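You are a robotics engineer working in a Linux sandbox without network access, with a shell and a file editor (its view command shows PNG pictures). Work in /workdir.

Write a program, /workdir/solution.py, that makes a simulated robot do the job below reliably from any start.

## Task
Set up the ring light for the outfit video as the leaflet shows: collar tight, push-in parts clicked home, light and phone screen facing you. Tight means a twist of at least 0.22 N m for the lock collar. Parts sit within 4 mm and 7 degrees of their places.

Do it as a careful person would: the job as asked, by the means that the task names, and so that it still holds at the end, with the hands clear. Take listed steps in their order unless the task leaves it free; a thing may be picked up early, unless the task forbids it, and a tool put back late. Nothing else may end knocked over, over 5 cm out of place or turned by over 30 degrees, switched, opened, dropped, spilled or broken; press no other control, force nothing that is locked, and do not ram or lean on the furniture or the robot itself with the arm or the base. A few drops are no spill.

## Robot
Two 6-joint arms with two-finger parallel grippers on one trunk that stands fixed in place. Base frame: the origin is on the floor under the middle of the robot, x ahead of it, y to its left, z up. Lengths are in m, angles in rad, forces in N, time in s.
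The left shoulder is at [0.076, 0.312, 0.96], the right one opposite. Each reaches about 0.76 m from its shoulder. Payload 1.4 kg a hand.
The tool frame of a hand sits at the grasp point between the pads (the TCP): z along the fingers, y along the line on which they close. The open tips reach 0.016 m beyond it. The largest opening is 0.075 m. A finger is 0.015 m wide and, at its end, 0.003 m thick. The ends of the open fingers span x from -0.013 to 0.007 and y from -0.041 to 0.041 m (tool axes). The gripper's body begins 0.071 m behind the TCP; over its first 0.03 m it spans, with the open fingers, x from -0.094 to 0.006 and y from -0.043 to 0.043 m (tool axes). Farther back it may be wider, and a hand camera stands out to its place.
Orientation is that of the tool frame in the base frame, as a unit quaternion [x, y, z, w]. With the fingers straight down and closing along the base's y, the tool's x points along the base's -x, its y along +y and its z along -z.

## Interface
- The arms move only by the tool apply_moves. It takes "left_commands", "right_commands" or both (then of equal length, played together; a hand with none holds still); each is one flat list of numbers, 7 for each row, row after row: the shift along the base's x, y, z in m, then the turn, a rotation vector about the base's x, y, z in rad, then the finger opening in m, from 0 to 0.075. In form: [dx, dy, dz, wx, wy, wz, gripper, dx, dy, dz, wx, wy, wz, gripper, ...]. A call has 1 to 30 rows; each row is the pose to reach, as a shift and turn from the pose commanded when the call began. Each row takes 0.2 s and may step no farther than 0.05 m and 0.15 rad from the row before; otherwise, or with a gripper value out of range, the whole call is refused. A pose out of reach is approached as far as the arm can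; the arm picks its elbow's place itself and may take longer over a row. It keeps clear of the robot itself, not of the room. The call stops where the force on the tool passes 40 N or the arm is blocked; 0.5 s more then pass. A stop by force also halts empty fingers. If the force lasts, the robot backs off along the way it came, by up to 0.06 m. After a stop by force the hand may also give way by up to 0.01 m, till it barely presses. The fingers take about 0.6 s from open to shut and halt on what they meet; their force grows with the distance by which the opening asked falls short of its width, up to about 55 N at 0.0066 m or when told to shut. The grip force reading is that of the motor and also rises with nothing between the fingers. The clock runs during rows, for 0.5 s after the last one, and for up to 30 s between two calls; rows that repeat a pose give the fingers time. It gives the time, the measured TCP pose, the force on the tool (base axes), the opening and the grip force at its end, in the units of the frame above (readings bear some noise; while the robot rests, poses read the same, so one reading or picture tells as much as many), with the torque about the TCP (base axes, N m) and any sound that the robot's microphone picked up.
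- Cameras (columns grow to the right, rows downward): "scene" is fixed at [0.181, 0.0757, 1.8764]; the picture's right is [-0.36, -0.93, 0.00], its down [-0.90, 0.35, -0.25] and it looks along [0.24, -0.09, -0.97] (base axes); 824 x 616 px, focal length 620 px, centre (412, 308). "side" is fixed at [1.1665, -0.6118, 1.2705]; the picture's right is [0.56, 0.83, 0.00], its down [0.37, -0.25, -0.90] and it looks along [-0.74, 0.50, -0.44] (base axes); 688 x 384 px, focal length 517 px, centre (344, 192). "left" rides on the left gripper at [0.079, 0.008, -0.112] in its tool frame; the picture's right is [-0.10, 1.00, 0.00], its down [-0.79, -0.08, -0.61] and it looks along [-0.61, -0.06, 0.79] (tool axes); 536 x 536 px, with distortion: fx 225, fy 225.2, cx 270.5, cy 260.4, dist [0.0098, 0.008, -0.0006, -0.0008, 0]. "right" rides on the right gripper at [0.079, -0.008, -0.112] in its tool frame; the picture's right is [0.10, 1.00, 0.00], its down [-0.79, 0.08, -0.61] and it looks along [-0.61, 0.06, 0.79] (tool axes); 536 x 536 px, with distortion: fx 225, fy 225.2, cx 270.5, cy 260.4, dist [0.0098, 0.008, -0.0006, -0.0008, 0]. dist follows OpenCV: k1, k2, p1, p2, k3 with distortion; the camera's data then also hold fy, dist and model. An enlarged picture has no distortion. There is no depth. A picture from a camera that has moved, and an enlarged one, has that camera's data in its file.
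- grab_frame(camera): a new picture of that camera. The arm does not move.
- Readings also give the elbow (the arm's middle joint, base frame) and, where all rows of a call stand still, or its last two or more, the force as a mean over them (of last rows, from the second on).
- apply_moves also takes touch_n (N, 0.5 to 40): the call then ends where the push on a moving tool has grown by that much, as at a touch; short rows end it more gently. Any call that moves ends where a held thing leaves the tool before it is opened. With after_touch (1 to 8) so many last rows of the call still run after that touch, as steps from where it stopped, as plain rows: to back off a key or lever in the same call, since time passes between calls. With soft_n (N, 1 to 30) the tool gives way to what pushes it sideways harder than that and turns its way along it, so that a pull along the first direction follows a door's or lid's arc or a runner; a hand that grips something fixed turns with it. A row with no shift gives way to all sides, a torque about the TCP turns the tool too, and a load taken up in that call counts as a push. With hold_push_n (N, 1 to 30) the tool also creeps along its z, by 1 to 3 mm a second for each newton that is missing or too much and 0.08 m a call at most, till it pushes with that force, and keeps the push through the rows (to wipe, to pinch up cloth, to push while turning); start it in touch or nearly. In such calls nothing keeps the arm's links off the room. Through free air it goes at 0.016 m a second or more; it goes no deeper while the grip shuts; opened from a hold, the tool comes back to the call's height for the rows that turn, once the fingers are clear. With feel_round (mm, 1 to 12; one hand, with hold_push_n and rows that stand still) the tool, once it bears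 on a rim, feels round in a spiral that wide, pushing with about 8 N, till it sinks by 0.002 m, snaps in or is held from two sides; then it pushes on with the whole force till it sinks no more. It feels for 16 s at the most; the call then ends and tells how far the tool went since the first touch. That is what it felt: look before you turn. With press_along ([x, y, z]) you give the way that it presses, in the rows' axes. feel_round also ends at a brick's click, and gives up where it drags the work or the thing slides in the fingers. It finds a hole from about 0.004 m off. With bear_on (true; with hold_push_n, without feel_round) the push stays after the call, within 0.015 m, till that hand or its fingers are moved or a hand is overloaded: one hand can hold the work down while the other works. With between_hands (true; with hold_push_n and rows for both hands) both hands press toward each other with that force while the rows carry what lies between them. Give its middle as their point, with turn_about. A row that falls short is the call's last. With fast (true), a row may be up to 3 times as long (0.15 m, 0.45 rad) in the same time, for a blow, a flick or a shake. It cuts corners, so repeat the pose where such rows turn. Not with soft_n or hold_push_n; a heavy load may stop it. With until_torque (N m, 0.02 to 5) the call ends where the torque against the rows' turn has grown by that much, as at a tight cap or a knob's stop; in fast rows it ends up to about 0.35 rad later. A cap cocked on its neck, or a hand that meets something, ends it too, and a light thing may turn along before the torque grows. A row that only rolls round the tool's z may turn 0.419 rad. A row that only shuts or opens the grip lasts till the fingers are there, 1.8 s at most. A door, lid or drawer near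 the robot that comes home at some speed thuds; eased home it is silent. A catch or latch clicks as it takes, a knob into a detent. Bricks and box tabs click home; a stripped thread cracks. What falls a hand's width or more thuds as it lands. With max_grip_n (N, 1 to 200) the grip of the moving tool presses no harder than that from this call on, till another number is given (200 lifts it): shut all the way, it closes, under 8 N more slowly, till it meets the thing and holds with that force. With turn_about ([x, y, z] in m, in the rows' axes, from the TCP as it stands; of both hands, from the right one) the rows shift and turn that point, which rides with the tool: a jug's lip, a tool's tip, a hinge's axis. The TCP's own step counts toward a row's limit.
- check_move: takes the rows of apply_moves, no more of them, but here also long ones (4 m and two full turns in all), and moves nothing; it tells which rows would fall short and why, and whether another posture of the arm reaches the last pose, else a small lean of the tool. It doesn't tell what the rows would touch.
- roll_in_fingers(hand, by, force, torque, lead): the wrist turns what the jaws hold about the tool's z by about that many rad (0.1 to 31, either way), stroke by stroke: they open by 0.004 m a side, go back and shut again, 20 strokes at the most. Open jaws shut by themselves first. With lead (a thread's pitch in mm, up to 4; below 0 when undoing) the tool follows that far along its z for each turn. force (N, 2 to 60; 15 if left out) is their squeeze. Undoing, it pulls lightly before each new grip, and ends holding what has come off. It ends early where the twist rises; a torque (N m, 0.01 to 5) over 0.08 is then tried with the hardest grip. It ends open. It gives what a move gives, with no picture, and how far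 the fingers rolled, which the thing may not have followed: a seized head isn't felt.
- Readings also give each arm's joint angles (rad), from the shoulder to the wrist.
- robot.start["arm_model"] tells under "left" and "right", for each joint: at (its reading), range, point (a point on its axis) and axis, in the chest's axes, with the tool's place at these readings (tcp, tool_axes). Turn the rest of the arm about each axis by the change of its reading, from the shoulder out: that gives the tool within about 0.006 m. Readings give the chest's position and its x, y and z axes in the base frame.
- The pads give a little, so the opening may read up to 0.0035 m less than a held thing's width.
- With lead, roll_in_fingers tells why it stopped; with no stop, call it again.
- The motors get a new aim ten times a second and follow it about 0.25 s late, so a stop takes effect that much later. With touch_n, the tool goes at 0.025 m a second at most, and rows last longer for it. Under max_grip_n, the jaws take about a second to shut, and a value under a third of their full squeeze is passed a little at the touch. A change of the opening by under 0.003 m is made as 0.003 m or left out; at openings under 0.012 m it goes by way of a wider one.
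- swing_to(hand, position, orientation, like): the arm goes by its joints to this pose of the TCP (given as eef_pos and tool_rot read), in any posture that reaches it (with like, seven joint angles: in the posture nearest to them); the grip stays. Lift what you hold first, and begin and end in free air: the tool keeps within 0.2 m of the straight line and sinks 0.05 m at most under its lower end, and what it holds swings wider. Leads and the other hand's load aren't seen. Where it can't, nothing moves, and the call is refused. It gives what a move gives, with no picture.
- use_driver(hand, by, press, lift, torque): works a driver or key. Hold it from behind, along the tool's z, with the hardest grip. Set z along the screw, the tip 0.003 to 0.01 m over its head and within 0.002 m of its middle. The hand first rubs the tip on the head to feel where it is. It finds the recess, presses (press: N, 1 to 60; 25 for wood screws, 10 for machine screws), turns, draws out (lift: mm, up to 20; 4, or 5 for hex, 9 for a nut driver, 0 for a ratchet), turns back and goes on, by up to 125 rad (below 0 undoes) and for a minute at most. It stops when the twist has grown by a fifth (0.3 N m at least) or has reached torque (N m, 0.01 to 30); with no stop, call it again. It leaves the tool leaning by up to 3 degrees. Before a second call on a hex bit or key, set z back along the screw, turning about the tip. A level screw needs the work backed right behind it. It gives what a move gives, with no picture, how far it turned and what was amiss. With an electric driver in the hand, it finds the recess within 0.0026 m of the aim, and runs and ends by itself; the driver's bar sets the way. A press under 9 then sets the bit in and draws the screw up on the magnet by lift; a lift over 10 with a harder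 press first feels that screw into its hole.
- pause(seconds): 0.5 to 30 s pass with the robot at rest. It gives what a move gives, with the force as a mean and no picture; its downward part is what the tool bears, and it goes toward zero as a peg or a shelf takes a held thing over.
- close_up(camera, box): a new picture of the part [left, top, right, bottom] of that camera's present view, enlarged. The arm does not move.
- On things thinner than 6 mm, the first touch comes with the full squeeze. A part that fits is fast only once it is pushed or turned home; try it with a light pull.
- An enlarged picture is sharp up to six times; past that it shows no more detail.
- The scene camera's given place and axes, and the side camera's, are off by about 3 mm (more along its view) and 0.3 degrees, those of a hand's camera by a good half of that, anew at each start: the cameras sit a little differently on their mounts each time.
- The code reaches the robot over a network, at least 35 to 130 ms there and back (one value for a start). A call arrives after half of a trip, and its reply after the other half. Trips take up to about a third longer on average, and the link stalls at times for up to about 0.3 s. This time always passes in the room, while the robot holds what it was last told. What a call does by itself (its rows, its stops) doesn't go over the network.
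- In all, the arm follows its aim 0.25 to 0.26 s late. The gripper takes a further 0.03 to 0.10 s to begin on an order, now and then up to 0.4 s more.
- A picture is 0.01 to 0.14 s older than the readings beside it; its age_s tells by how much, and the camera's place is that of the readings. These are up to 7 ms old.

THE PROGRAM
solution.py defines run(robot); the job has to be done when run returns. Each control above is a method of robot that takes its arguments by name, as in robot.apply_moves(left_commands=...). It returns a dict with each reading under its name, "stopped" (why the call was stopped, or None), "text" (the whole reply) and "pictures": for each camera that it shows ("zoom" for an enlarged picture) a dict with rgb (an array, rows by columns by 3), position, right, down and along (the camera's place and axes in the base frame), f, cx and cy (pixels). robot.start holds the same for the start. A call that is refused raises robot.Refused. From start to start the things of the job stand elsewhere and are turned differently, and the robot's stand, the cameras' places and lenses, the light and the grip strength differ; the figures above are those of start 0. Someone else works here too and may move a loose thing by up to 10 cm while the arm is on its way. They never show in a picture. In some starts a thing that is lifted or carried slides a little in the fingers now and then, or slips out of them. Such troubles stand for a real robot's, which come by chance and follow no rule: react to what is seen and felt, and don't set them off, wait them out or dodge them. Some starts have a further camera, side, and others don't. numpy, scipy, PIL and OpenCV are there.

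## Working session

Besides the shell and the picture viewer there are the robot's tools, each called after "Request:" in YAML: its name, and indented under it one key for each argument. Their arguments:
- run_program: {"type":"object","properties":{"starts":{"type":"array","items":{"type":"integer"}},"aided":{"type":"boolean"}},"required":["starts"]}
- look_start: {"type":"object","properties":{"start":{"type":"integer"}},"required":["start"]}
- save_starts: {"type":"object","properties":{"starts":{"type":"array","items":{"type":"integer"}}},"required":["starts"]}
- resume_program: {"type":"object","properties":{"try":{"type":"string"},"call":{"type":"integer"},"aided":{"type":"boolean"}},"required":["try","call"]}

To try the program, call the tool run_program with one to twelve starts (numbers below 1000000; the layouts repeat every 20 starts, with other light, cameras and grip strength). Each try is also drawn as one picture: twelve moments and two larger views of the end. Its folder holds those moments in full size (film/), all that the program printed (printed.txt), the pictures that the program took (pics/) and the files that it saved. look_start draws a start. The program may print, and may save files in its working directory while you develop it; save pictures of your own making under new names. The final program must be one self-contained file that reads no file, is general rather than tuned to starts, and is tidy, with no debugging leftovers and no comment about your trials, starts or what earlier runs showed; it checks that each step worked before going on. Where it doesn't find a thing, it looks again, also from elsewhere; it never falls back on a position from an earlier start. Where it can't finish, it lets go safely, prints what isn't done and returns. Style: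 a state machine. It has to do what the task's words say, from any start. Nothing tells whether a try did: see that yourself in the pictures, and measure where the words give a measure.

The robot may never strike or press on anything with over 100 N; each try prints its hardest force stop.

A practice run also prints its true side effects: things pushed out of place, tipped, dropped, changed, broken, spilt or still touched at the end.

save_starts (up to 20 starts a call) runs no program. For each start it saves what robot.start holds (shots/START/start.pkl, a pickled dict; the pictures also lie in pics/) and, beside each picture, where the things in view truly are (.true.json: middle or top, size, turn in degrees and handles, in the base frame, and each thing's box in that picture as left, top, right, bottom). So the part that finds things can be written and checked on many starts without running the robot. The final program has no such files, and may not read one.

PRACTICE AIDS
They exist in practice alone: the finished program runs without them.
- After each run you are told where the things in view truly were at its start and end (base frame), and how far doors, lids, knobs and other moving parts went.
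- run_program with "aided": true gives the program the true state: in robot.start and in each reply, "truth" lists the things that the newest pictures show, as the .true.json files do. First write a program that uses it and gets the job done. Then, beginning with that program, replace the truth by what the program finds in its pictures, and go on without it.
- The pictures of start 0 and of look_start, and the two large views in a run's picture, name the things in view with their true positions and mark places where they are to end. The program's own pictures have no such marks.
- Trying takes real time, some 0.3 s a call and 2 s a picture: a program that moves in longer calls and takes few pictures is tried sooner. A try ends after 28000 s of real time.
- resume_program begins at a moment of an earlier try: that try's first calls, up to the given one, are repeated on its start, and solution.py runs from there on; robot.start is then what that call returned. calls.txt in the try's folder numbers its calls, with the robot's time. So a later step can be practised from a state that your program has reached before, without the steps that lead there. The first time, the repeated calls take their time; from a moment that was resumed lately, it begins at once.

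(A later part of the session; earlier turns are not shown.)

```bash
cd /workdir; cat src/h_work.py
```

```text
# ---------------------------------------------------------------------------------------------------------------------
# Handling one part

PUSHES = (14., 20., 26., 32.)
FIRST_PUSH = 7.
LONGEST_LEAD = .105
BACK_LEAN = .06


@dataclass
class Seat:
    """Where a part goes on its host and how far it goes in. Without a click, it is home within the slack of that."""
    host: Thing
    place: tuple
    depth: float
    clicks: bool = True
    slack: float = .0025
    backrest: bool = False

    def pose(self):
        return self.host.pose() @ shift(np.array(self.place) * MM)

    def offsets(self, part):
        """How far the part lies beside and above its place, and by what angle it is off."""
        T = inv(self.pose()) @ part.pose()
        angle = np.arccos(min(T[2, 2], 1)) if part.kind.round else min(norm(untwist(T @ spin)[3:]) for spin in part.kind.symmetries)
        return norm(T[:2, 3]), T[2, 3], angle

    def holds(self, part):
        aside, height, tilt = self.offsets(part)
        return aside < .004 and height < self.depth - .0005 and tilt < .2

    def lean(self, part):
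        """How far the part leans toward the back."""
        return self.pose()[:3, 1] @ part.pose()[:3, 2]


class Hands:
    def __init__(self, world):
        self.world = world

    def calibrate(self, thing):
        """Learn both arms' errors by looking at a thing from several sides."""
        world = self.world
        for arm in world.arms:
            postures = []

            def unlike_before(ways, q):
                return sum(3 * np.exp(-((q - earlier)[:, 3:] ** 2).sum(1)) for earlier in postures) + .5 * ways[:, 2]

            for distance in (.32, .26, .22):
                q = world.vantage(arm, thing.middle(), distance, unlike_before)
                if q is not None:
                    world.travel(arm, q)
                    world.look(arm.camera, thing)
                    postures.append(q)
            world.park(arm)

    def grip(self, thing, leg):
        """Go to the thing by sight and grip it."""
        world, arm = self.world, leg.arm
        planned = thing.pose()

        def grip():
            thing.spin_toward(planned[:3, 0])
            return thing.pose() @ leg.grip

        world.park(world.other(arm))
        world.travel(arm, arm.solve(backed(grip(), STAND_OFF)), jaw_room(leg.width))
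        for distance, drift in ((STAND_OFF, 3), (.022, .7)):
            if distance < STAND_OFF:
                arm.line(backed(grip(), distance), .016)
            thing.loosen([drift, drift, .5], np.array([1, 1, 2]) * min(1, .03 / thing.shape.radius))
            if not world.look(arm.camera, thing):
                raise Setback(f'the {thing.name} is not where it was')
        arm.line(grip(), .008)
        arm.settle(grip())
        arm.work_fingers(0., max_grip_n=thing.kind.squeeze)
        if not -thing.kind.squash - .006 - .04 * abs(leg.skew) < arm.width - leg.width < .005:
            arm.work_fingers(jaw_room(max(leg.width, arm.width)))
            raise Setback(f'the fingers missed the {thing.name}')
        thing.hang_on(arm)
        if leg.skew:
            swing = np.r_[ORIGIN, UP * leg.skew / 2]
            thing.put(twist(swing, arm.pose()[:3, 3]) @ thing.pose(), 2, 1, arm)
            thing.allow(swing, arm.pose()[:3, 3])
        arm.held, arm.weight, arm.held_width = thing, thing.kind.mass * GRAVITY, arm.width
        thing.loosen([1.5, 2, 1], [2, 3, 3], arm.pose(), arm.pose()[:3, 3])
        if thing.kind.thin and leg.width < .01:
            thing.tie(arm, arm.pose() @ inv(leg.grip), [np.inf, .5, np.inf], [.4, np.inf, .4], arm.pose(), arm.pose()[:3, 3])

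    def take(self, thing, leg):
        self.grip(thing, leg)
        leg.arm.line(raised(leg.arm.pose(), LIFT), .01)
        self.check_hold(leg.arm)

    def check_hold(self, arm, host=None, focus=None):
        """See how the held thing lies in the fingers now, and where it is against its host."""
        world, thing = self.world, arm.held
        thing.loosen([1, .2, 1], [.3, 2, .3], arm.pose(), arm.pose()[:3, 3])
        seen = world.look(arm.camera, *filter(None, (host, thing)), focus=focus) if arm.holds_on() else []
        if thing not in seen and not self.find_in_hand(arm):
            raise Setback(f'the {thing.name} is not in the fingers')
        if host and host not in seen and not (world.look(arm.camera, host, host.parent or host) or host in self.side_look(arm, host, thing)):
            raise Setback(f'the {host.name} is not where it was')

    def find_in_hand(self, arm):
        """Look for the held thing as if it had slid or swung a good way in the fingers, with the other hand too if need be."""
        arm.held.loosen([5, 1, 5], [3, 12, 3], arm.pose(), arm.pose()[:3, 3])
        return arm.holds_on() and bool(self.world.look(arm.camera, arm.held) or self.side_look(arm, arm.held))

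    def side_look(self, arm, *things):
        """Look at things by this hand with the other hand's camera. Returns those that were seen."""
        watcher = self.watcher(arm, arm.held.middle())
        seen = self.world.look(watcher.camera, *things) if watcher else []
        self.world.park(self.world.other(arm))
        return seen

    def second_look(self, thing, host):
        """Look at a part on its host from somewhere else. Returns whether it was seen."""
        thing.jolt(1.5)
        arm = self.world.visit(thing.middle(), .16 + thing.shape.radius / 2, lambda ways, _: 3 * (ways[:, 2] + .6) ** 2)
        return bool(arm) and thing in self.world.look(arm.camera, host, thing)

    def get_clear(self, arm):
        """After a setback: note what the hand has lost, and lift it or draw it back from the work."""
        world, thing = self.world, arm.held
        if thing and (thing.kind is BASE or not arm.holds_on()):
            thing.hang_on(None)
            arm.held, thing.known = None, thing.kind is BASE
        if not arm.held and arm.opening < arm.width + .008:
            arm.work_fingers(jaw_room(max(arm.width, .02)))
        if world.arm_gap(arm, arm.q, world.obstacles(arm), enough=.03) < .02:
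            with contextlib.suppress(Setback):
                arm.line(raised(arm.pose(), .05) if arm.held else backed(arm.pose(), STAND_OFF), .01)
        if arm.held:
            self.find_in_hand(arm)

    def tool_for(self, arm, T):
        """The tool pose that brings the held thing to T."""
        return T @ inv(arm.held.local)

    def let_go(self, arm, seat=None):
        """Open the fingers and draw the hand back. What is loose before a backrest is nudged onto that, or it might topple."""
        thing, width = arm.held, arm.width
        thing.hang_on(seat and seat.host)
        arm.held = None
        arm.slacken()
        if seat and seat.backrest and width < .02:
            T = seat.pose()
            way = (BACK_LEAN - seat.lean(thing)) * (arm.pose()[2, 3] - T[2, 3])
            arm.work_fingers(width + .006)
            with contextlib.suppress(Setback):
                arm.line(shift(T[:3, 1] * (way + .003)) @ arm.pose(), .003, free=False)
            arm.slacken()
            thing.put(T, 1.5, 1.5, seat.host)
        arm.work_fingers(jaw_room(width + thing.kind.squash))
        thing.loosen(1, 2 * min(1., .03 / thing.shape.radius))
        arm.line(backed(arm.pose(), STAND_OFF), .01)

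    def set_down(self, arm, T):
        """Put the held thing down at T."""
        world, thing = self.world, arm.held
        world.travel(arm, arm.solve(self.tool_for(arm, raised(T, LIFT))), pace=.024)
        thing.loosen([1, .2, 1], [.3, 2, .3], arm.pose(), arm.pose()[:3, 3])
        if not world.look(arm.camera, thing):
            self.find_in_hand(arm)
        arm.line(self.tool_for(arm, raised(T, .008)), .008)
        arm.line(self.tool_for(arm, raised(T, -.004)), .003, free=False)
        self.let_go(arm)
        thing.loosen(2, 3)
        if not world.look(arm.camera, thing):
            raise Setback(f'the {thing.name} did not stay where it was put')

    def put_away(self, thing):
        """Put a held thing down wherever its present grip allows."""
        places, costs = free_places(self.world, thing, thing.kind.rests, np.arange(12) * PI / 6, 2)
        leg = Planner(self.world, thing, places, LIFT, costs).leg()
        self.set_down(leg.arm, places[leg.goal])

    def relay(self, thing, leg, T):
        """Move a thing to T; from a skewed grip, in which it may have swung round, to wherever it can then be put."""
        self.take(thing, leg)
        if leg.skew:
            self.put_away(thing)
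        else:
            self.set_down(leg.arm, T)

    def line_up(self, arm, seat, spin, careful):
        """Bring the held part just over its seat by sight, with the other hand's camera too if one view leaves doubt."""
        world, thing = self.world, arm.held

        def tool(height):
            ahead = seat.backrest * np.interp(height, (.004, .03), (0, .025))
            return self.tool_for(arm, seat.pose() @ shift([0, -ahead, seat.depth + height]) @ spin)

        def focus():
            return np.r_[world.corners(thing), apply(seat.pose() @ spin, thing.shape.hulls.corners)]

        def settle(height, across):
            arm.settle(tool(height), across, .002, .015, thing.local[:3, 3])

        world.travel(arm, arm.solve(tool(.03)), pace=.024)
        seat.host.loosen([.5, .5, .1], [.1, .1, .2])
        self.check_hold(arm, seat.host)
        if world.gap([(hand_hulls(arm.width), tool(-seat.depth))], world.obstacles(arm, [thing])) < GRAZE - .002:
            raise Setback(f'the hand has no room to seat the {thing.name}')
        arm.line(tool(.01), .006)
        settle(.01, .0015)
        self.check_hold(arm, seat.host, focus=focus())
        doubt = world.doubt(thing, seat.host, thing.pose()[:3, 3])
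        log('DOUBT', doubt * 1e3)
        watcher = self.watcher(arm, raised(seat.pose(), seat.depth)[:3, 3]) if careful or thing.kind.thin or doubt > .0011 else None
        if watcher:
            world.look(watcher.camera, seat.host, thing, focus=focus())
        arm.line(tool(.004), .005)
        world.look(arm.camera, seat.host, thing, focus=focus())
        if watcher:
            world.look(watcher.camera, seat.host, thing, focus=focus())
            world.park(watcher)
        settle(.004, .0006)

    def watcher(self, arm, point):
        """Bring the other hand's camera to where it sees the point from the side. Returns that arm, if it got there."""
        world, other = self.world, self.world.other(arm)
        own = unit(point - arm.camera.pose()[:3, 3])
        q = world.vantage(other, point, .17, lambda ways, _: 5 * (ways @ own) ** 2 + 2 * ways[:, 2] ** 2)
        if q is None:
            return None
        world.travel(other, q)
        return other

    def height_over(self, thing, seat):
        return (inv(seat.pose()) @ thing.pose())[2, 3]

    def push(self, arm, point, way, forces, may_creep=False):
        """Press straight down through a point, harder and harder until a click is heard, then ease off.

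        The force comes from a command that leads the hand. Where it may lead no farther, the robot can creep on by itself.
        """
        world, start = self.world, arm.pose()
        q, force = arm.solve(raised(start, -way)), 0.
        per_newton = arm.give(q, wrench(-UP, point)) - arm.give(q, NO_WRENCH)
        lead = difference(arm.tool(q + per_newton), arm.tool(q))
        most = LONGEST_LEAD / max(norm(lead[:3]), .3 * norm(lead[3:]))
        arm.slacken()
        for wanted in forces:
            led, creeps = min(wanted, most), may_creep and wanted > most
            steps = [*np.linspace(force, led, 2 + int((led - force) / 3))[1:]] + [led] * (8 if creeps else 1)
            options = {'hold_push_n': min(wanted, 30.), 'press_along': [0, 0, -1]} if creeps else {}
            arm.drag = np.sign(per_newton)
            stopped = arm.follow([q] * len(steps), pushes=[wrench(-UP * f, point) for f in steps], free=False, **options)
            force, most = (0., .6 * led) if stopped else (led, most)
            moved = arm.pose()[:3, 3] - start[:3, 3]
            if world.clicked or norm(moved[:2]) > .012 or -moved[2] > way + .016 or wanted >= most and not may_creep:
                break
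        arm.slacken(arm.solve(raised(start, max(moved[2] + .002, -way))))
        return world.clicked

    def insert(self, arm, seat, spin):
        """Lower the held part into its seat and push it home. Returns whether it clicked."""
        world, thing = self.world, arm.held
        for attempt in range(4):
            self.line_up(arm, seat, spin, attempt > 0)
            world.clicked = False
            arm.line(raised(arm.pose(), -self.height_over(thing, seat)), .003, free=False)
            if world.clicked or self.push(arm, thing.pose()[:3, 3], self.height_over(thing, seat), [FIRST_PUSH]):
                return True
            self.check_hold(arm, seat.host)
            x, y, height = (inv(seat.pose()) @ thing.pose())[:3, 3]
            log('HEIGHT', difference(thing.pose(), seat.pose() @ spin) * 1e3)
            if np.hypot(x, y) < (.005 if height < seat.depth - .004 else .0016):
                if seat.clicks and self.push(arm, thing.pose()[:3, 3], height, PUSHES):
                    return True
                if height > seat.slack - .0005:
                    if not seat.clicks and self.push(arm, thing.pose()[:3, 3], height, PUSHES[:1]):
                        return True
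                    self.check_hold(arm, seat.host)
                    height = self.height_over(thing, seat)
                    log('HEIGHT', difference(thing.pose(), seat.pose() @ spin) * 1e3)
                if height < (seat.depth - .0015 if seat.clicks else seat.slack):
                    return False
            arm.line(raised(arm.pose(), seat.depth - height + .012), .006)
        raise Setback(f'the {thing.name} does not go in')

    def press(self, thing, seat):
        """Take a part that sits in its seat anew, as nearly from above as can be, and push it home. Returns whether it clicked."""
        leg = Planner(self.world, thing, [thing.pose()], seating=True, tilt_cost=12.).leg()
        self.grip(thing, leg)
        way = max(self.height_over(thing, seat), 0)
        clicked = self.push(leg.arm, thing.pose()[:3, 3], way, (FIRST_PUSH, *PUSHES)[:None if seat.clicks else 2], True)
        self.let_go(leg.arm, seat)
        return clicked, leg
```

```bash
cd /workdir; cat src/k_job.py
```

```text
# ---------------------------------------------------------------------------------------------------------------------
# The job, as a state machine: each state does its piece of work and returns the next state

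QUARTERS = np.arange(8) * PI / 4
MOST_SETBACKS = 8
MOST_STATES = 180
MOST_SLIDES = 14
MOST_PRESSES = 3
PARTS = {'base': BASE, 'ring light': RING, 'phone': PHONE, 'cradle': CRADLE, 'crossbar': CROSSBAR, 'battery': BATTERY,
         'second battery': BATTERY, 'remote': REMOTE, 'collar': COLLAR, 'knob': KNOB, 'windshield': WINDSHIELD,
         'microphone': MICROPHONE}


class Assembly:
    def __init__(self, robot):
        self.world = world = World(robot)
        self.hands = Hands(world)
        self.parts = parts = {name: world.add(name, kind) for name, kind in PARTS.items()}
        self.base = base = parts['base']
        self.seats = {
            parts['battery']: Seat(base, (*BAYS[0][:2], 17), .008),
            parts['second battery']: Seat(base, (*BAYS[1][:2], 17), .008),
            parts['remote']: Seat(base, (*DOCK[:2], 16), .0146, False),
            parts['knob']: Seat(base, (*PIN[:2], 16), .011),
            parts['crossbar']: Seat(base, (*POST[:2], 74.5), .0545, False),
            parts['collar']: Seat(base, (*POST[:2], 96), .033, False),
            parts['cradle']: Seat(parts['crossbar'], (-SOCKET, 0, 12), .014),
            parts['microphone']: Seat(parts['crossbar'], (SOCKET, 0, 12), .014),
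            parts['windshield']: Seat(parts['microphone'], (0, 0, 46), .032),
            parts['ring light']: Seat(base, (*POST[:2], 111.5), .0175),
            parts['phone']: Seat(parts['cradle'], (0, 0, 17.6), .0228, False, .007, True)}
        self.done, self.doubts = set(), []
        self.stowed = self.calibrated = self.base_placed = self.clicked = False
        self.leg, self.setbacks, self.presses, self.slides = None, 0, 0, 0

    @property
    def part(self):
        """The next part in the leaflet's order."""
        return next((part for part in self.seats if part not in self.done), None)

    @property
    def seat(self):
        return self.seats[self.part]

    def run(self):
        state, trouble = self.survey, 'it takes too many steps'
        for _ in range(MOST_STATES):
            log(STATE_HOOK(self, state))
            try:
                state = state()
            except Exception as setback:
                log(traceback.format_exc() if not isinstance(setback, Setback) else f'SETBACK {setback} in {[f.name for f in traceback.extract_tb(setback.__traceback__)][1:]}')
                state, trouble = self.recover, setback
                self.setbacks += 1
                print(f'Setback: {trouble}.')
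            if state is None or self.setbacks > MOST_SETBACKS:
                break
        if state:
            self.give_up(trouble)

    def survey(self):
        """With the arms out of the way, find all that isn't where it was last seen."""
        world = self.world
        if not self.stowed:
            self.stowed = True
            world.stow()
        for arm in world.arms:
            world.park(arm)
        if not world.board.known:
            find_room(world)
        for part in self.parts.values():
            if part.known and not part.parent and world.misses(part, 3):
                part.known = False
        if not self.base.known:
            self.base_placed = False
        seek(world, world.scene, self.parts.values())
        if self.base.known and not self.calibrated:
            self.hands.calibrate(self.base)
            self.calibrated = True
        return self.choose if all(part.known for part in self.parts.values()) else self.search

    def search(self):
        """Look for what is missing with the hands' cameras, from one spot over the table after another."""
        world = self.world
        for spot in SEARCH_SPOTS:
            point = apply(world.board.pose(), np.array(spot))
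            arm = world.visit(point, .3, lambda ways, _: 4 * ways[:, 2])
            if arm and not seek(world, arm.camera, self.parts.values()):
                return self.survey
        raise Setback('no camera finds the ' + ', '.join(name for name, part in self.parts.items() if not part.known))

    def choose(self):
        world = self.world
        if any(arm.held for arm in world.arms):
            return self.carry_on
        if something_moved(world, [part for part in self.parts.values() if not part.parent]):
            return self.survey
        if not self.base_placed:
            return self.place_base
        if not self.part:
            return self.review
        return self.inspect if self.part.parent else self.fetch

    def place_base(self):
        """One step toward having the base face front within easy reach: clear its way, or slide it."""
        world, base = self.world, self.base
        course, in_the_way = slide_plan(world, base)
        if norm(course[0, :2] - course[-1, :2]) < .02 and abs(course[0, 2]) < .06 and not in_the_way:
            self.base_placed = True
            return self.choose
        to_clear = [part for part in self.parts.values() if teeters(world, part)] + in_the_way
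        if not to_clear:
            self.slides += 3 if caught(course[0]) else 1
            if self.slides > MOST_SLIDES:
                return self.give_up('the base will not come to its place')
            slide(self.hands, base, course)
            return self.survey
        self.set_aside(to_clear[0], swept_points(world, course))
        return self.choose

    def plan_leg(self, thing, goals, *terms):
        """The next leg of a thing's way to one of the goals, or None if a neighbour that hindered it was moved instead."""
        world, plans = self.world, []
        tries = [{}] + [{'makeshift': True}] * (thing.kind.loose and thing.kind is not CROSSBAR)
        tries += [{**tries[-1], 'without': other} for other in self.parts.values()
                  if other.kind.loose and other not in (thing, self.base) and not other.parent and other.moves < 2 and thing.near(other)]
        for options in tries:
            planner = Planner(world, thing, goals, *terms, **options)
            price = planner.solve(lambda: free_places(world, thing, thing.kind.rests, QUARTERS, 3))
            plans.append((price + (RELAY_COST + 3) * ('without' in options), planner, options.get('without')))
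            if not planner.awkward():
                break
        _, planner, neighbour = min(plans, key=lambda plan: plan[0])
        if neighbour:
            return self.set_aside(neighbour, apply(thing.pose() @ planner.leg().grip, hand_hulls(OPEN).cloud))
        return planner.leg()

    def set_aside(self, thing, keep_out):
        world = self.world
        thing.moves += 1
        examine(world, thing)
        places, costs = free_places(world, thing, [thing.kind.lying(thing.pose())], np.arange(24) * PI / 12, 2, keep_out)
        leg = self.plan_leg(thing, places, LIFT, costs)
        if leg:
            self.hands.relay(thing, leg, places[leg.goal] if leg.stopover is None else leg.stopover)

    def seating(self):
        """The goals and terms for planning the present part's way into its seat."""
        return self.seat.pose() @ self.part.kind.symmetries, self.seat.depth + .03, 0., True

    def fetch(self):
        """Take the part up: for its seat, or to set it down where a better grip can be had."""
        part = self.part
        if part.kind.loose:
            examine(self.world, part)
        leg = self.plan_leg(part, *self.seating())
        if leg and leg.stopover is None:
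            self.hands.take(part, leg)
            self.leg = leg
            return self.insert
        if leg:
            self.hands.relay(part, leg, leg.stopover)
        return self.choose

    def carry_on(self):
        """A part is still in hand after a setback: try its seat again, or else put it down."""
        thing = next(arm.held for arm in self.world.arms if arm.held)
        if thing is self.part and self.base_placed and (self.setbacks % 2 or not thing.kind.loose):
            planner = Planner(self.world, thing, *self.seating())
            if np.isfinite(planner.solve()):
                self.leg = planner.leg()
                return self.insert
        self.hands.put_away(thing)
        return self.choose

    def insert(self):
        part, seat, arm = self.part, self.seat, self.leg.arm
        self.clicked, self.presses = self.hands.insert(arm, seat, part.kind.symmetries[self.leg.goal]), 0
        self.hands.let_go(arm, seat)
        return self.inspect

    def inspect(self):
        """See whether the part sits in its seat, and whether it is home."""
        world, part, seat = self.world, self.part, self.seat
        arm = self.leg.arm
        seen = not arm.parked() and part in world.look(arm.camera, seat.host, part) or self.hands.second_look(part, seat.host)
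        height = self.hands.height_over(part, seat)
        log('SEATED', part.name, seen, self.clicked, (inv(seat.host.pose()) @ part.pose())[:3, 3] * 1e3, 'tilt %.1f' % np.degrees(seat.offsets(part)[2]))
        if not seen or not (self.clicked or seat.holds(part)):
            part.hang_on(None)
            part.known = seen
            raise Setback(f'the {part.name} is not in its seat')
        if part.kind is COLLAR:
            return self.screw
        if not self.clicked and (seat.clicks or height > seat.slack) or seat.backrest and seat.lean(part) < -.05:
            if self.presses < MOST_PRESSES:
                return self.press
            self.doubts.append(f'the {part.name} ' + ('did not click' if seat.clicks else 'does not sit well'))
        return self.tick_off

    def press(self):
        self.clicked, self.leg = self.hands.press(self.part, self.seat)
        self.presses += 1
        log('PRESSED', self.clicked)
        return self.inspect

    def screw(self):
        screw_down(self.world, self.part)
        return self.tick_off

    def tick_off(self):
        self.done.add(self.part)
        self.setbacks, self.world.snags = 0, []
        return self.choose

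    def recover(self):
        """Get both hands clear of the work, keeping hold of what they still have, and look again."""
        for arm in self.world.arms:
            if not arm.parked():
                self.world.snags.append(arm.pose())
            if self.part and arm.held is self.part and self.seat.holds(self.part):
                self.clicked = self.world.clicked
                self.hands.let_go(arm, self.seat)
            self.hands.get_clear(arm)
        return self.survey

    def review(self):
        """With the hands clear, make sure that nothing has come off and that the stand faces front."""
        world = self.world
        for arm in world.arms:
            world.park(arm)
        chart = Chart(world, world.scene)
        for part in self.seats:
            if world.misses(part, 1) and not self.hands.second_look(part, part.parent):
                if not find(world, world.scene, part, chart.spots(part)) or part.parent:
                    self.doubts.append(f'the {part.name} is not to be seen')
                    part.known = True
                else:
                    self.done.discard(part)
                    raise Setback(f'the {part.name} has come off')
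        for arm in world.arms:
            world.park(arm)
        print('The stand is set up' + (', but ' + ' and '.join(self.doubts) if self.doubts else '') + '.')

    def give_up(self, trouble):
        """Put down what is held, draw the hands back and tell what is left."""
        for arm in self.world.arms:
            for step in (self.hands.get_clear, lambda arm: arm.held and self.hands.put_away(arm.held), self.world.park):
                    step(arm)
        print(f'Stopped, as {trouble}. Not done:', ', '.join(part.name for part in self.seats if part not in self.done))


def run(robot):
    Assembly(robot).run()
```

```bash
cd /workdir; cat src/d_arm.py; cat src/c_world.py
```

```text
# ---------------------------------------------------------------------------------------------------------------------
# One arm: its readings, its true pose, and rows that allow for its soft, sticky joints

GRAVITY = 9.81
LINK_MASSES = ((1, (0, 0, .13), 1.2), (2, (-.05, 0, .12), 1.), (3, (.03, 0, .06), .45), (4, (0, 0, .02), .35),
               (5, (0, 0, .03), .6))
WOBBLE = np.array([2.5, 3., 3., 3., 3., 3.]) * MM
USUAL_ERRORS = np.r_[np.zeros(12), -2, 0, 0, 0, -1, -.7, 1.5, .7, 5] * MM
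ERROR_SPREAD = np.r_[WOBBLE, [.008] * 3, [.05] * 3, [.001] * 6, .0015, .0015, .005]
BACKLASH = .004
NO_WRENCH = np.zeros(6)
JOINT_CHOICES = np.array(list(itertools.product((0, 1), repeat=6)))


def camera_pose(picture):
    left, _, right = np.linalg.svd(np.c_[picture['right'], picture['down'], picture['along']])
    T = shift(np.array(picture['position'], float))
    T[:3, :3] = left @ right
    return T


def wrench(force, at, torque=ORIGIN):
    """A force at a point, and a torque, as one wrench about the origin."""
    return np.r_[force, cross(np.asarray(at), np.asarray(force)) + torque]


class Arm:
    def __init__(self, world, side):
        start = world.robot.start
        self.world, self.side, self.sign = world, side, 1 if side == 'left' else -1
        self.shoulder = np.array(start['chest position']) + [.06, .3 * self.sign, 0]
        self.parent = Frame(world.state, None, shift(self.shoulder), [.01] * 3 + [.008] * 3)
        self.errors = USUAL_ERRORS.copy()
        self.play, self.drag, self.band = np.zeros(6), np.zeros(6), DEAD_BAND.copy()
        self.held, self.weight, self.held_width, self.in_step = None, 0., 0., False
        self.q = None
        self.read(start)
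        self.aim, self.opening = self.q.copy(), OPEN
        world.state.join(self, ERROR_SPREAD)
        picture = start['pictures'][side]
        self.mount = inv(self.tool(self.q)) @ camera_pose(picture)
        self.camera = Frame(world.state, self, self.mount, [.0017] * 3 + [.003] * 3)
        self.camera.name, self.camera.picture = side, picture
        self.home = np.array([.75 * self.sign, -.25, 1.5, 1.4, 0, 0])

    def tool(self, q):
        return link_poses(shift(self.shoulder), q)[-1]

    def parked(self):
        return abs(self.q - self.home).max() < .1

    def holds_on(self):
        return self.width > self.held_width / 2

    def read(self, reply):
        a = reply[self.side + '_joint angles']
        self.note_angles(np.array([a[0], a[1], a[3], a[4], a[5] - PI / 2, a[6]]) * [-self.sign, 1, 1, 1, -self.sign, -self.sign])
        self.width = reply[self.side + '_width']
        self.force, self.torque = np.array(reply[self.side + '_ft_force']), np.array(reply[self.side + '_ft_torque'])

    def read_camera(self, picture):
        """A picture's pose tells the joint angles at its own time, and more finely."""
        miss = untwist(camera_pose(picture) @ inv(self.tool(self.q) @ self.mount))
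        twists = joint_twists(shift(self.shoulder), self.q)
        self.note_angles(self.q + np.linalg.solve(twists.T @ twists + 1e-4 * np.eye(6), twists.T @ miss))

    def note_angles(self, q):
        if self.q is not None:
            self.play = np.clip(self.play + (q - self.q) / BACKLASH, -1, 1)
        self.q, self.known = q, {}
        self.effects = self.error_effects(q, self.play)

    def error_effects(self, q, play):
        """How wobble, offsets, backlash and sag take the joints from their readings."""
        links = link_poses(np.eye(4), q)
        reaches = [(k, mass, apply(links[k], np.array(centre))) for k, centre, mass in LINK_MASSES]
        loads = [GRAVITY * sum(mass * cross(links[j][:3, 1], at - links[j][:3, 3]) @ -UP for k, mass, at in reaches if k >= j)
                 for j in (1, 2, 3)]
        return np.c_[np.eye(6), np.eye(6), np.diag(play), np.eye(6)[:, 1:4] * loads]

    def angles(self):
        return self.q + self.effects @ self.errors

    def links(self):
        if 'links' not in self.known:
            self.known['links'] = self.true_links(self.q)
        return self.known['links']

    def pose(self):
        return self.links()[-1]

    def twists(self):
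        if 'twists' not in self.known:
            self.known['twists'] = joint_twists(self.parent.local, self.angles()) @ self.effects
        return self.known['twists']

    def correct(self, step):
        self.errors, self.known = self.errors + step, {}

    def solve(self, T):
        """The readings at which the tool truly has these poses."""
        return joint_angles(self.parent.local, T) - self.effects @ self.errors

    def true_links(self, q):
        return link_poses(self.parent.local, q + self.effects @ self.errors)

    def body(self, links, opening):
        """Its convex pieces with their poses."""
        return [(hand_hulls(opening), links[-1])] + [(hulls, links[k]) for k, hulls in LIMBS.items()]

    def give(self, q, push):
        """How far the joints' springs yield under the load and a wrench that the tool exerts."""
        true = q + self.effects @ self.errors
        if self.held:
            centre = apply(self.true_links(q)[-1] @ self.held.local, self.held.kind.shape.middle * [1, 1, .5])
            push = push + wrench(self.weight * UP, centre)
        return push @ joint_twists(self.parent.local, true) * COMPLIANCE

    def send(self, aims, openings, **options):
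        """Command joint aims, row after row. Returns why the robot stopped, if it did."""
        todo = list(zip(aims, openings))
        while todo:
            origin = self.tool(self.aim)
            rows, sent, last = [], [self.aim], np.zeros(6)
            while todo and len(rows) < 30 and norm(last[3:]) < 2.7:
                row = difference(self.tool(todo[0][0]), origin)
                if norm(row[:3] - last[:3]) > .049 or norm(row[3:] - last[3:]) > .147:
                    todo.insert(0, ((todo[0][0] + sent[-1]) / 2, todo[0][1]))
                    continue
                aim, self.opening = todo.pop(0)
                rows.append([*row, min(self.opening, OPEN)])
                sent.append(aim)
                last = row
            stopped = self.world.move(**{self.side + '_commands': np.ravel(rows).tolist()}, **options)
            self.aim = self.q.copy() if stopped else sent[-1]
            if stopped:
                self.slacken()
                return stopped
        return None

    def slacken(self, q=None):
        """Command outright the pose at which the arm rests (or that of q): stops and contacts leave the command unsure."""
        aim = (self.q if q is None else q) + self.give(self.q, NO_WRENCH)
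        T, (a, b, c, d, e, f) = self.tool(aim), aim.tolist()
        self.drag, self.in_step = np.zeros(6), False
        with contextlib.suppress(self.world.robot.Refused):
            self.world.note(self.world.robot.swing_to(
                hand=self.side, position=T[:3, 3].tolist(), orientation=Rotation.from_matrix(T[:3, :3]).as_quat().tolist(),
                like=[-self.sign * a, b, 0., c, d, PI / 2 - self.sign * e, -self.sign * f]))
            self.aim = aim
            return
        log('SWING REFUSED')

    def follow(self, path, opening=None, pushes=None, free=True, **options):
        """Take the joint readings through a path. Where it is not free, the hand touches something at its end."""
        start, dragged = self.q, self.drag
        aims, anchor, play = [], start.copy(), self.play
        for before, q, push in zip([start, *path], path, [NO_WRENCH] * len(path) if pushes is None else pushes):
            moving = abs(q - anchor) > .0008
            self.drag = np.where(moving, np.sign(q - anchor), self.drag)
            anchor = np.where(moving, q, anchor)
            play = np.clip(play + (q - before) / BACKLASH, -1, 1)
            aims.append(q + self.band * self.drag + self.give(q, push))
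        stopped = self.send(aims, [self.opening if opening is None else opening] * len(aims), **options)
        self.play = np.where(abs(path - start).max(0) > 4 * BACKLASH, play, self.play)
        self.note_angles(self.q)
        keep = np.exp(-abs(self.q - start).max() / .2)
        self.errors[:6] *= keep
        self.world.state.renew(slice(self.slot.start, self.slot.start + 6), WOBBLE, keep)
        if free and not stopped:
            if self.in_step and keep > .8 and self.q[2] > .85:
                overshoot = ((self.q - path[-1]) * self.drag * (self.drag * dragged < 0)).clip(-.006, .006)
                self.band = np.clip(self.band - .12 * overshoot, .5 * DEAD_BAND, 1.7 * DEAD_BAND)
            self.aim = self.q + self.band * self.drag + self.give(self.q, NO_WRENCH)
        self.in_step = free and not stopped
        return stopped

    def paced(self, path, pace):
        """Rows along a path of joint angles, easing in and out; pace is the longest step of the tool."""
        tools = self.tool(path)
        steps = np.maximum(norm(np.diff(tools[:, :3, 3], axis=0)), norm(np.diff(tools[:, :3, :3], axis=0)).max(1) / 3)
        marks = np.r_[0, np.cumsum(steps + 1e-9)]
        count = int(np.ceil(marks[-1] / pace)) + 2
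        speeds = np.minimum(np.arange(1, count + 1), np.arange(count, 0, -1) - .3).clip(None, 2.)
        return np.stack([np.interp(np.cumsum(speeds) / speeds.sum() * marks[-1], marks, q) for q in path.T], 1)

    def straight(self, T, start=None, count=9):
        """Joint readings along the straight way of the tool to T."""
        start = self.pose() if start is None else start
        way = difference(T, start)
        path = self.solve(np.array([twist(way * share, start[:3, 3]) @ start for share in np.linspace(0, 1, count)]))
        if (path[:, 2] < .25).any() or (np.minimum(path - LOWEST, HIGHEST - path) < -.03).any():
            raise Setback(f'the {self.side} arm cannot reach there')
        return path.clip(LOWEST, HIGHEST)

    def line(self, T, pace=.012, **options):
        return self.follow(self.paced(self.straight(T), pace), **options)

    def settle(self, T, across=.0012, upward=.0012, angle=.02, point=None, tries=3):
        """Bring the tool close to T, judged at a point that it carries, with only those joints that are worth the jolt."""
        tolerances = np.array([across, across, upward, angle, angle, angle])
        for _ in range(tries):
            at = self.pose()[:3, 3] if point is None else apply(self.pose(), point)
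            miss = untwist(T @ inv(self.pose()), at) / tolerances
            effects = adjoint(shift(-at)) @ joint_twists(self.parent.local, self.angles()) / tolerances[:, None]
            chosen = effects * JOINT_CHOICES[:, None]
            steps = np.linalg.pinv(chosen) @ miss
            left = norm(miss - steps @ effects.T) ** 2 + ((chosen * STICK_SLIP) ** 2).sum((1, 2))
            best = left.argmin()
            log('  settle', miss * tolerances * 1e3, JOINT_CHOICES[best], steps[best] * 1e3)
            if miss @ miss < max(1.3, left[best] + .4):
                break
            self.drag = np.where(abs(steps[best]) > .0008, self.drag, self.drag.clip(-.5, .5))
            self.follow(self.q + np.outer([.5, 1], steps[best]))

    def work_fingers(self, opening, **options):
        """Open or shut with the joints' springs slack."""
        self.drag = np.zeros(6)
        return self.send([self.q + self.give(self.q, NO_WRENCH)] * 3, [self.opening, opening, opening], **options)
# ---------------------------------------------------------------------------------------------------------------------
# What is known: one Kalman filter over the arms' errors, the cameras' mounts and the things' poses

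class Filter:
    def __init__(self):
        self.cov = np.zeros((0, 0))
        self.members = []

    def join(self, member, spread):
        start = len(self.cov)
        self.cov = np.pad(self.cov, (0, len(spread)))
        self.members.append(member)
        member.slot = slice(start, len(self.cov))
        self.renew(member.slot, spread)

    def renew(self, slot, spread, keep=0.):
        self.cov[slot] *= keep
        self.cov[:, slot] *= keep
        self.cov[slot, slot] += np.diag(np.square(spread)) * (1 - keep ** 2)

    def rows(self, node, other, about):
        """How the state moves node against other, as a twist about a point."""
        rows = np.zeros((6, len(self.cov)))
        for frame, sign in ((node, 1), (other, -1)):
            while frame:
                rows[:, frame.slot] += sign * frame.twists()
                frame = frame.parent
        return adjoint(shift(-about)) @ rows

    def spread(self, node, other, about):
        rows = self.rows(node, other, about)
        return rows @ self.cov @ rows.T

    def learn(self, node, other, T, about, weight, pull=0.):
        """Take in that node was measured at T, given other's present pose, with this information on its twist."""
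        before = other.pose() if other else np.eye(4)
        total = np.zeros(len(self.cov))
        for _ in range(3):
            moved = (other.pose() if other else np.eye(4)) @ inv(before)
            centre, back = apply(moved, about), np.kron(np.eye(2), moved[:3, :3].T)
            rows = back @ self.rows(node, other, centre)
            miss = back @ untwist(moved @ T @ inv(node.pose()), centre) + rows @ total
            gain = self.cov @ rows.T @ np.linalg.inv(np.eye(6) + weight @ rows @ self.cov @ rows.T)
            step = gain @ (pull + weight @ miss) - total
            total += step
            for member in self.members:
                member.correct(step[member.slot])
        self.cov -= gain @ weight @ rows @ self.cov
        self.cov = (self.cov + self.cov.T) / 2


class Frame:
    """A pose that is carried by a parent (None: the room) and estimated."""

    def __init__(self, state, parent, local, spread):
        self.state, self.parent, self.local = state, parent, local
        state.join(self, spread)

    def pose(self):
        return self.parent.pose() @ self.local if self.parent else self.local

    def twists(self):
        return adjoint(self.pose())

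    def correct(self, step):
        self.local = self.local @ twist(step)

    def hang_on(self, parent):
        """Let another frame carry it from now on."""
        T = self.pose()
        change = np.eye(len(self.state.cov))
        change[self.slot] = adjoint(inv(T)) @ self.state.rows(self, parent, ORIGIN)
        self.state.cov = change @ self.state.cov @ change.T
        self.parent, self.local = parent, inv(parent.pose()) @ T if parent else T


class Thing(Frame):
    known = examined = False
    moves = 0

    def __init__(self, state, name, kind):
        super().__init__(state, None, np.eye(4), np.zeros(6))
        self.name, self.kind, self.shape = name, kind, kind.shape

    def middle(self):
        return apply(self.pose(), self.shape.middle)

    def near(self, other):
        return norm(self.middle() - other.middle()) < .16 + other.shape.radius

    def carrier(self):
        """The arm that holds it or what it sits on, if any."""
        frame = self.parent
        while isinstance(frame, Thing):
            frame = frame.parent
        return frame

    def rides_on(self, other):
        return self.parent is other or isinstance(self.parent, Thing) and self.parent.rides_on(other)

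    def loosen(self, mm, degrees, axes=None, about=None):
        """Allow that it has moved by about so much, along and about these axes (the room's if none are given)."""
        frame = np.eye(4) if axes is None else axes.copy()
        frame[:3, 3] = self.middle() if about is None else about
        A = adjoint(inv(self.pose()) @ frame) * np.r_[np.ones(3) * mm * MM, np.ones(3) * np.radians(degrees)]
        self.state.cov[self.slot, self.slot] += A @ A.T

    def jolt(self, mm):
        """Allow that any point of it has moved by about so much."""
        self.loosen(mm, np.degrees(self.shape.sway(mm)), self.pose())

    def spin_toward(self, direction):
        """Choose a round thing's frame so that its x axis leans this way."""
        if self.kind.round:
            x, y = direction @ self.pose()[:3, :2]
            spin = turn(2, np.arctan2(y, x))
            self.local = self.local @ spin
            self.state.cov[self.slot] = adjoint(spin.T) @ self.state.cov[self.slot]
            self.state.cov[:, self.slot] = self.state.cov[:, self.slot] @ adjoint(spin)

    def allow(self, move, about):
        """Allow that it has made about this move, a twist about a point."""
        local = adjoint(inv(self.pose()) @ shift(about)) @ move
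        self.state.cov[self.slot, self.slot] += np.outer(local, local)

    def put(self, T, mm, degrees, parent=None):
        """Forget where it was and take it to be at T."""
        self.parent, self.local, self.known = parent, inv(parent.pose()) @ T if parent else T, True
        self.state.renew(self.slot, np.zeros(6))
        self.loosen(mm, degrees)

    def tie(self, other, T, mm, degrees, axes=None, about=None):
        """Take in that it lies at T, as far as these spreads go (inf: no word on that direction)."""
        A = np.kron(np.eye(2), np.eye(3) if axes is None else axes[:3, :3])
        A = A / np.r_[np.ones(3) * mm * MM, np.ones(3) * np.radians(degrees)]
        self.state.learn(self, other, T, self.middle() if about is None else about, A @ A.T)


# ---------------------------------------------------------------------------------------------------------------------
# Pictures: fitting a model's edges

NEAREST = .05
FEW_POINTS = 25


class View:
    """A picture with its camera's pose."""

    def __init__(self, picture, camera):
        self.rgb, self.camera, self.T = picture['rgb'], camera, camera.pose()
        self.f, self.centre = float(picture['f']), np.array([picture['cx'], picture['cy']], float)
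        self.size = np.array(self.rgb.shape[1::-1])
        self.soft = cv2.GaussianBlur(self.rgb.astype('f4'), (0, 0), .9) + 25
        self.fields = {}

    def project(self, points):
        local = apply(inv(self.T), points)
        depth = np.maximum(local[..., 2], 1e-3)
        return local[..., :2] / depth[..., None] * self.f + self.centre, depth

    def crop(self, T, edges):
        """The pieces of a shape's edges that lie in the picture and not too near the lens, and which edges have one."""
        local = apply(inv(self.T) @ T, edges)
        flat, depth = local[..., :2] * self.f + self.centre * local[..., 2:], local[..., 2:]
        a, b = np.moveaxis(np.concatenate([flat, self.size * depth - flat, depth - NEAREST], -1), 1, 0)
        cuts = a / np.where(a == b, 1e-9, a - b)
        shares = np.c_[np.where(a < 0, cuts, 0).max(1), np.where(b < 0, cuts, 1).min(1)]
        within = (np.maximum(a, b) > 0).all(1) & (shares[:, 0] < shares[:, 1])
        return (edges[:, :1] + shares[..., None] * np.diff(edges, axis=1))[within], within

    def rays(self, pixels):
        flat = (np.asarray(pixels, float) - self.centre) / self.f
        return np.insert(flat, 2, 1, -1) @ self.T[:3, :3].T

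    def sample(self, pixels):
        pixels = (pixels - .5).astype('f4')
        return cv2.remap(self.soft, pixels[..., 0], pixels[..., 1], cv2.INTER_LINEAR, borderMode=cv2.BORDER_REPLICATE)

    def directions(self, shrink):
        """Edge directions as doubled angles, in a picture shrunk by this factor."""
        if shrink not in self.fields:
            small = cv2.resize(np.log(self.soft), None, fx=1 / shrink, fy=1 / shrink, interpolation=cv2.INTER_AREA)
            gx, gy = cv2.Sobel(small, -1, 1, 0) / 8, cv2.Sobel(small, -1, 0, 1) / 8
            xx, yy, xy = (gx * gx).mean(2), (gy * gy).mean(2), (gx * gy).mean(2)
            strength = np.sqrt(xx + yy) + 1e-6
            self.fields[shrink] = np.dstack([xx - yy, 2 * xy]) / (strength * (strength + .025))[..., None]
        return self.fields[shrink]


class Outline:
    """Points on the edges of a shape that a view shows."""

    def __init__(self, view, shape, T, screens=(), most=400):
        self.view = view
        eye = apply(inv(T), view.T[:3, 3])
        left, right = (shape.normals @ eye > shape.offsets)[shape.sides.T]
        shown = (left != right) | (left & shape.sharp)
        ends, within = view.crop(T, shape.vertices[shape.edges[shown]])
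        left = left[shown][within]
        pixels, depths = view.project(apply(T, ends))
        spans = pixels[:, 1] - pixels[:, 0]
        lengths = norm(spans)
        totals = np.cumsum(lengths)
        self.step = max(3., lengths.sum() / (most * 1.7))
        marks = np.arange(self.step / 2, lengths.sum(), self.step)
        k = np.searchsorted(totals, marks).clip(None, len(totals) - 1)
        share = (totals[k] - marks) / lengths[k]
        weights = np.c_[share, 1 - share] / depths[k]
        points = (ends[k] * weights[..., None]).sum(1) / weights.sum(1, keepdims=True)
        placed = apply(T, points)
        at, depth = view.project(placed)
        keep = np.flatnonzero(((at > 4) & (at < view.size - 4)).all(1))
        keep = keep[shape.cast(eye, points[keep])[0] > 1 - .4 * MM / norm(points[keep] - eye)]
        self.unscreened = len(keep)
        for screen, place in screens:
            if len(keep):
                keep = keep[~screen.hides(place, view.T[:3, 3], placed[keep])]
        k = k[keep]
        along = unit(spans[k]) * np.where(left[k], 1, -1)[:, None]
        self.points, self.pixels, self.normals = points[keep], at[keep], np.c_[-along[:, 1], along[:, 0]]
        self.count = len(keep)
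        self.scale = view.f * MM / depth[keep].mean() if len(keep) else 1.

    def offsets(self, T, about):
        """How far the points lie along their normals with the shape at T, and how a twist changes that."""
        view, placed = self.view, apply(T, self.points)
        local = apply(inv(view.T), placed)
        depth = local[:, 2:].clip(1e-3)
        flat = local[:, :2] / depth
        slope = (np.c_[self.normals, -(self.normals * flat).sum(1)] * view.f / depth) @ view.T[:3, :3].T
        return ((flat * view.f + view.centre - self.pixels) * self.normals).sum(1), np.c_[slope, cross(placed - about, slope)]

    def search(self, reach):
        """Find the picture's four best edges of the right direction along each normal."""
        steps = np.arange(-reach - 2, reach + 3.)
        line = self.pixels[:, None] + self.normals[:, None] * steps[:, None]
        lanes = [self.view.sample(line + self.normals[:, None, ::-1] * [side, -side]) for side in (-2, 0, 2)]
        mean = sum(lanes) / 3
        across = np.sqrt(((mean[:, 2:] - mean[:, :-2]) ** 2).mean(2)) / 2
        along = np.sqrt(((lanes[2] - lanes[0]) ** 2).mean(2))[:, 2:-2] / 4
        before, here, after = across[:, :-2], across[:, 1:-1], across[:, 2:]
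        halo = cv2.dilate(across, np.ones((1, 9), 'u1'))[:, 1:-1]
        power = (here - 1.5 * along - .15 * halo - .3).clip(0) * (here > before) * (here >= after) / mean[:, 2:-2].mean(2)
        places = steps[2:-2] + (.5 * (after - before) / np.maximum(2 * here - before - after, 1e-6)).clip(-1, 1)
        best = np.argsort(-power, 1)[:, :4]
        self.places, self.powers = np.take_along_axis(places, best, 1), np.take_along_axis(power / (power + .02), best, 1)

    def match(self, offsets, blur):
        """The way to the edge that each point belongs to, and how sure that is."""
        ways = self.places - offsets[:, None]
        weights = self.powers * np.exp(-.5 * (ways / blur) ** 2)
        total = weights.sum(1)
        return (weights * ways).sum(1) / (total + 1e-9), total / (total + .2)

    def slide(self, reach):
        """The shift in the picture that lays the points best on its edges, and how well."""
        shrink = int(np.clip(round(reach / 16), 1, max(1, np.ptp(self.pixels, axis=0).max() // 25)))
        n = int(np.ceil(reach / shrink))
        field = np.pad(self.view.directions(shrink), ((n + 1, n + 1), (n + 1, n + 1), (0, 0)))
        stride = max(1, self.count * n * n // 100000)
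        (u, v), (x, y) = (self.pixels[::stride] / shrink + 1).astype(int).T, self.normals[::stride].T
        windows = np.lib.stride_tricks.sliding_window_view(field, (2 * n + 1, 2 * n + 1), (0, 1))[v, u]
        score = np.einsum('ncij,nc->ij', windows, np.c_[x * x - y * y, 2 * x * y].astype('f4')) / len(x)
        moves = np.arange(-n, n + 1)
        score *= 1 - .15 * (moves[:, None] ** 2 + moves ** 2) / n ** 2
        i, j = np.unravel_index(score.argmax(), score.shape)
        return np.array([moves[j], moves[i]]) * shrink, score[i, j]


@dataclass
class Fit:
    T: np.ndarray
    about: np.ndarray
    outline: Outline
    sure: np.ndarray
    weight: np.ndarray
    pull: np.ndarray
    surprise: float

    @property
    def quality(self):
        return self.sure.mean()

    @property
    def merit(self):
        return self.quality - .004 * self.surprise


def refine(view, shape, start, expected, cov, screens, blur):
    """Draw the shape from start onto the picture's edges, held by what was expected of it."""
    T, about = start, apply(expected, shape.middle)
    prior = np.linalg.inv(cov + 1e-12 * np.eye(6))
    while True:
        outline = Outline(view, shape, T, screens)
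        if outline.count < FEW_POINTS:
            return None
        finest = max(1., .25 * outline.scale)
        last = blur <= finest
        blur = max(blur, finest)
        outline.search(int(2.5 * blur) + 2)
        trust = min(outline.step / 40, 30 / outline.count)
        for stage in np.repeat(np.maximum(blur * np.array([1, .75, .5]), finest), 2):
            offsets, slopes = outline.offsets(T, about)
            ways, sure = outline.match(offsets, stage)
            weighted = slopes.T * sure * trust / stage ** 2
            away = untwist(T @ inv(expected), about)
            step = np.linalg.solve(weighted @ slopes + prior, weighted @ ways - prior @ away)
            T = twist(step, about) @ T
        if last:
            return Fit(T, about, outline, sure, weighted @ slopes, weighted @ (ways - slopes @ step), away @ prior @ away)
        blur /= 2.2


def spread_matrix(mm, degrees):
    return np.diag(np.square(np.r_[np.ones(3) * mm * MM, np.ones(3) * np.radians(degrees)]))


def fit_shape(view, shape, T, cov, screens=()):
    """The best fit of a shape that is expected at T, with this covariance of its twist about its middle."""
    about = apply(T, shape.middle)
    outline = Outline(view, shape, T, screens)
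    if outline.count < FEW_POINTS:
        return None
    slopes = outline.offsets(T, about)[1]
    moments = slopes.T @ slopes / outline.count
    doubt = np.sqrt(2 * np.trace(moments @ cov))
    moves = np.linalg.lstsq(outline.normals, slopes, rcond=1e-3)[0]
    gain = cov @ moves.T @ np.linalg.inv(moves @ cov @ moves.T + np.eye(2))
    values, vectors = np.linalg.eigh(cov - gain @ moves @ cov)
    root = vectors * np.sqrt(values.clip(0))
    values, vectors = np.linalg.eigh(root.T @ moments @ root)
    choices = [np.outer(shares, root @ vectors[:, k]) for k, shares in ((-1, (0, -.9, .9, -1.8, 1.8)), (-2, (0, -1.3, 1.3)))
               if values[k] > 2 ** 2]
    starts = []
    for ways in itertools.product(*choices):
        guess = twist(sum(ways, np.zeros(6)), about) @ T
        trial = Outline(view, shape, guess, screens, 200)
        if trial.count >= FEW_POINTS:
            move, score = trial.slide(min(2.5 * doubt + 2, 220))
            starts.append((score, twist(gain @ move, about) @ guess))
    blur = np.clip(np.sqrt(values.clip(0).sum()), 2, 8)
    fits = [refine(view, shape, guess, T, cov, screens, blur) for _, guess in sorted(starts, key=lambda s: -s[0])[:3]]
    fits.append(refine(view, shape, T, T, cov, screens, np.clip(doubt, 2, 10)))
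    return max(filter(None, fits), key=lambda fit: fit.merit, default=None)
```

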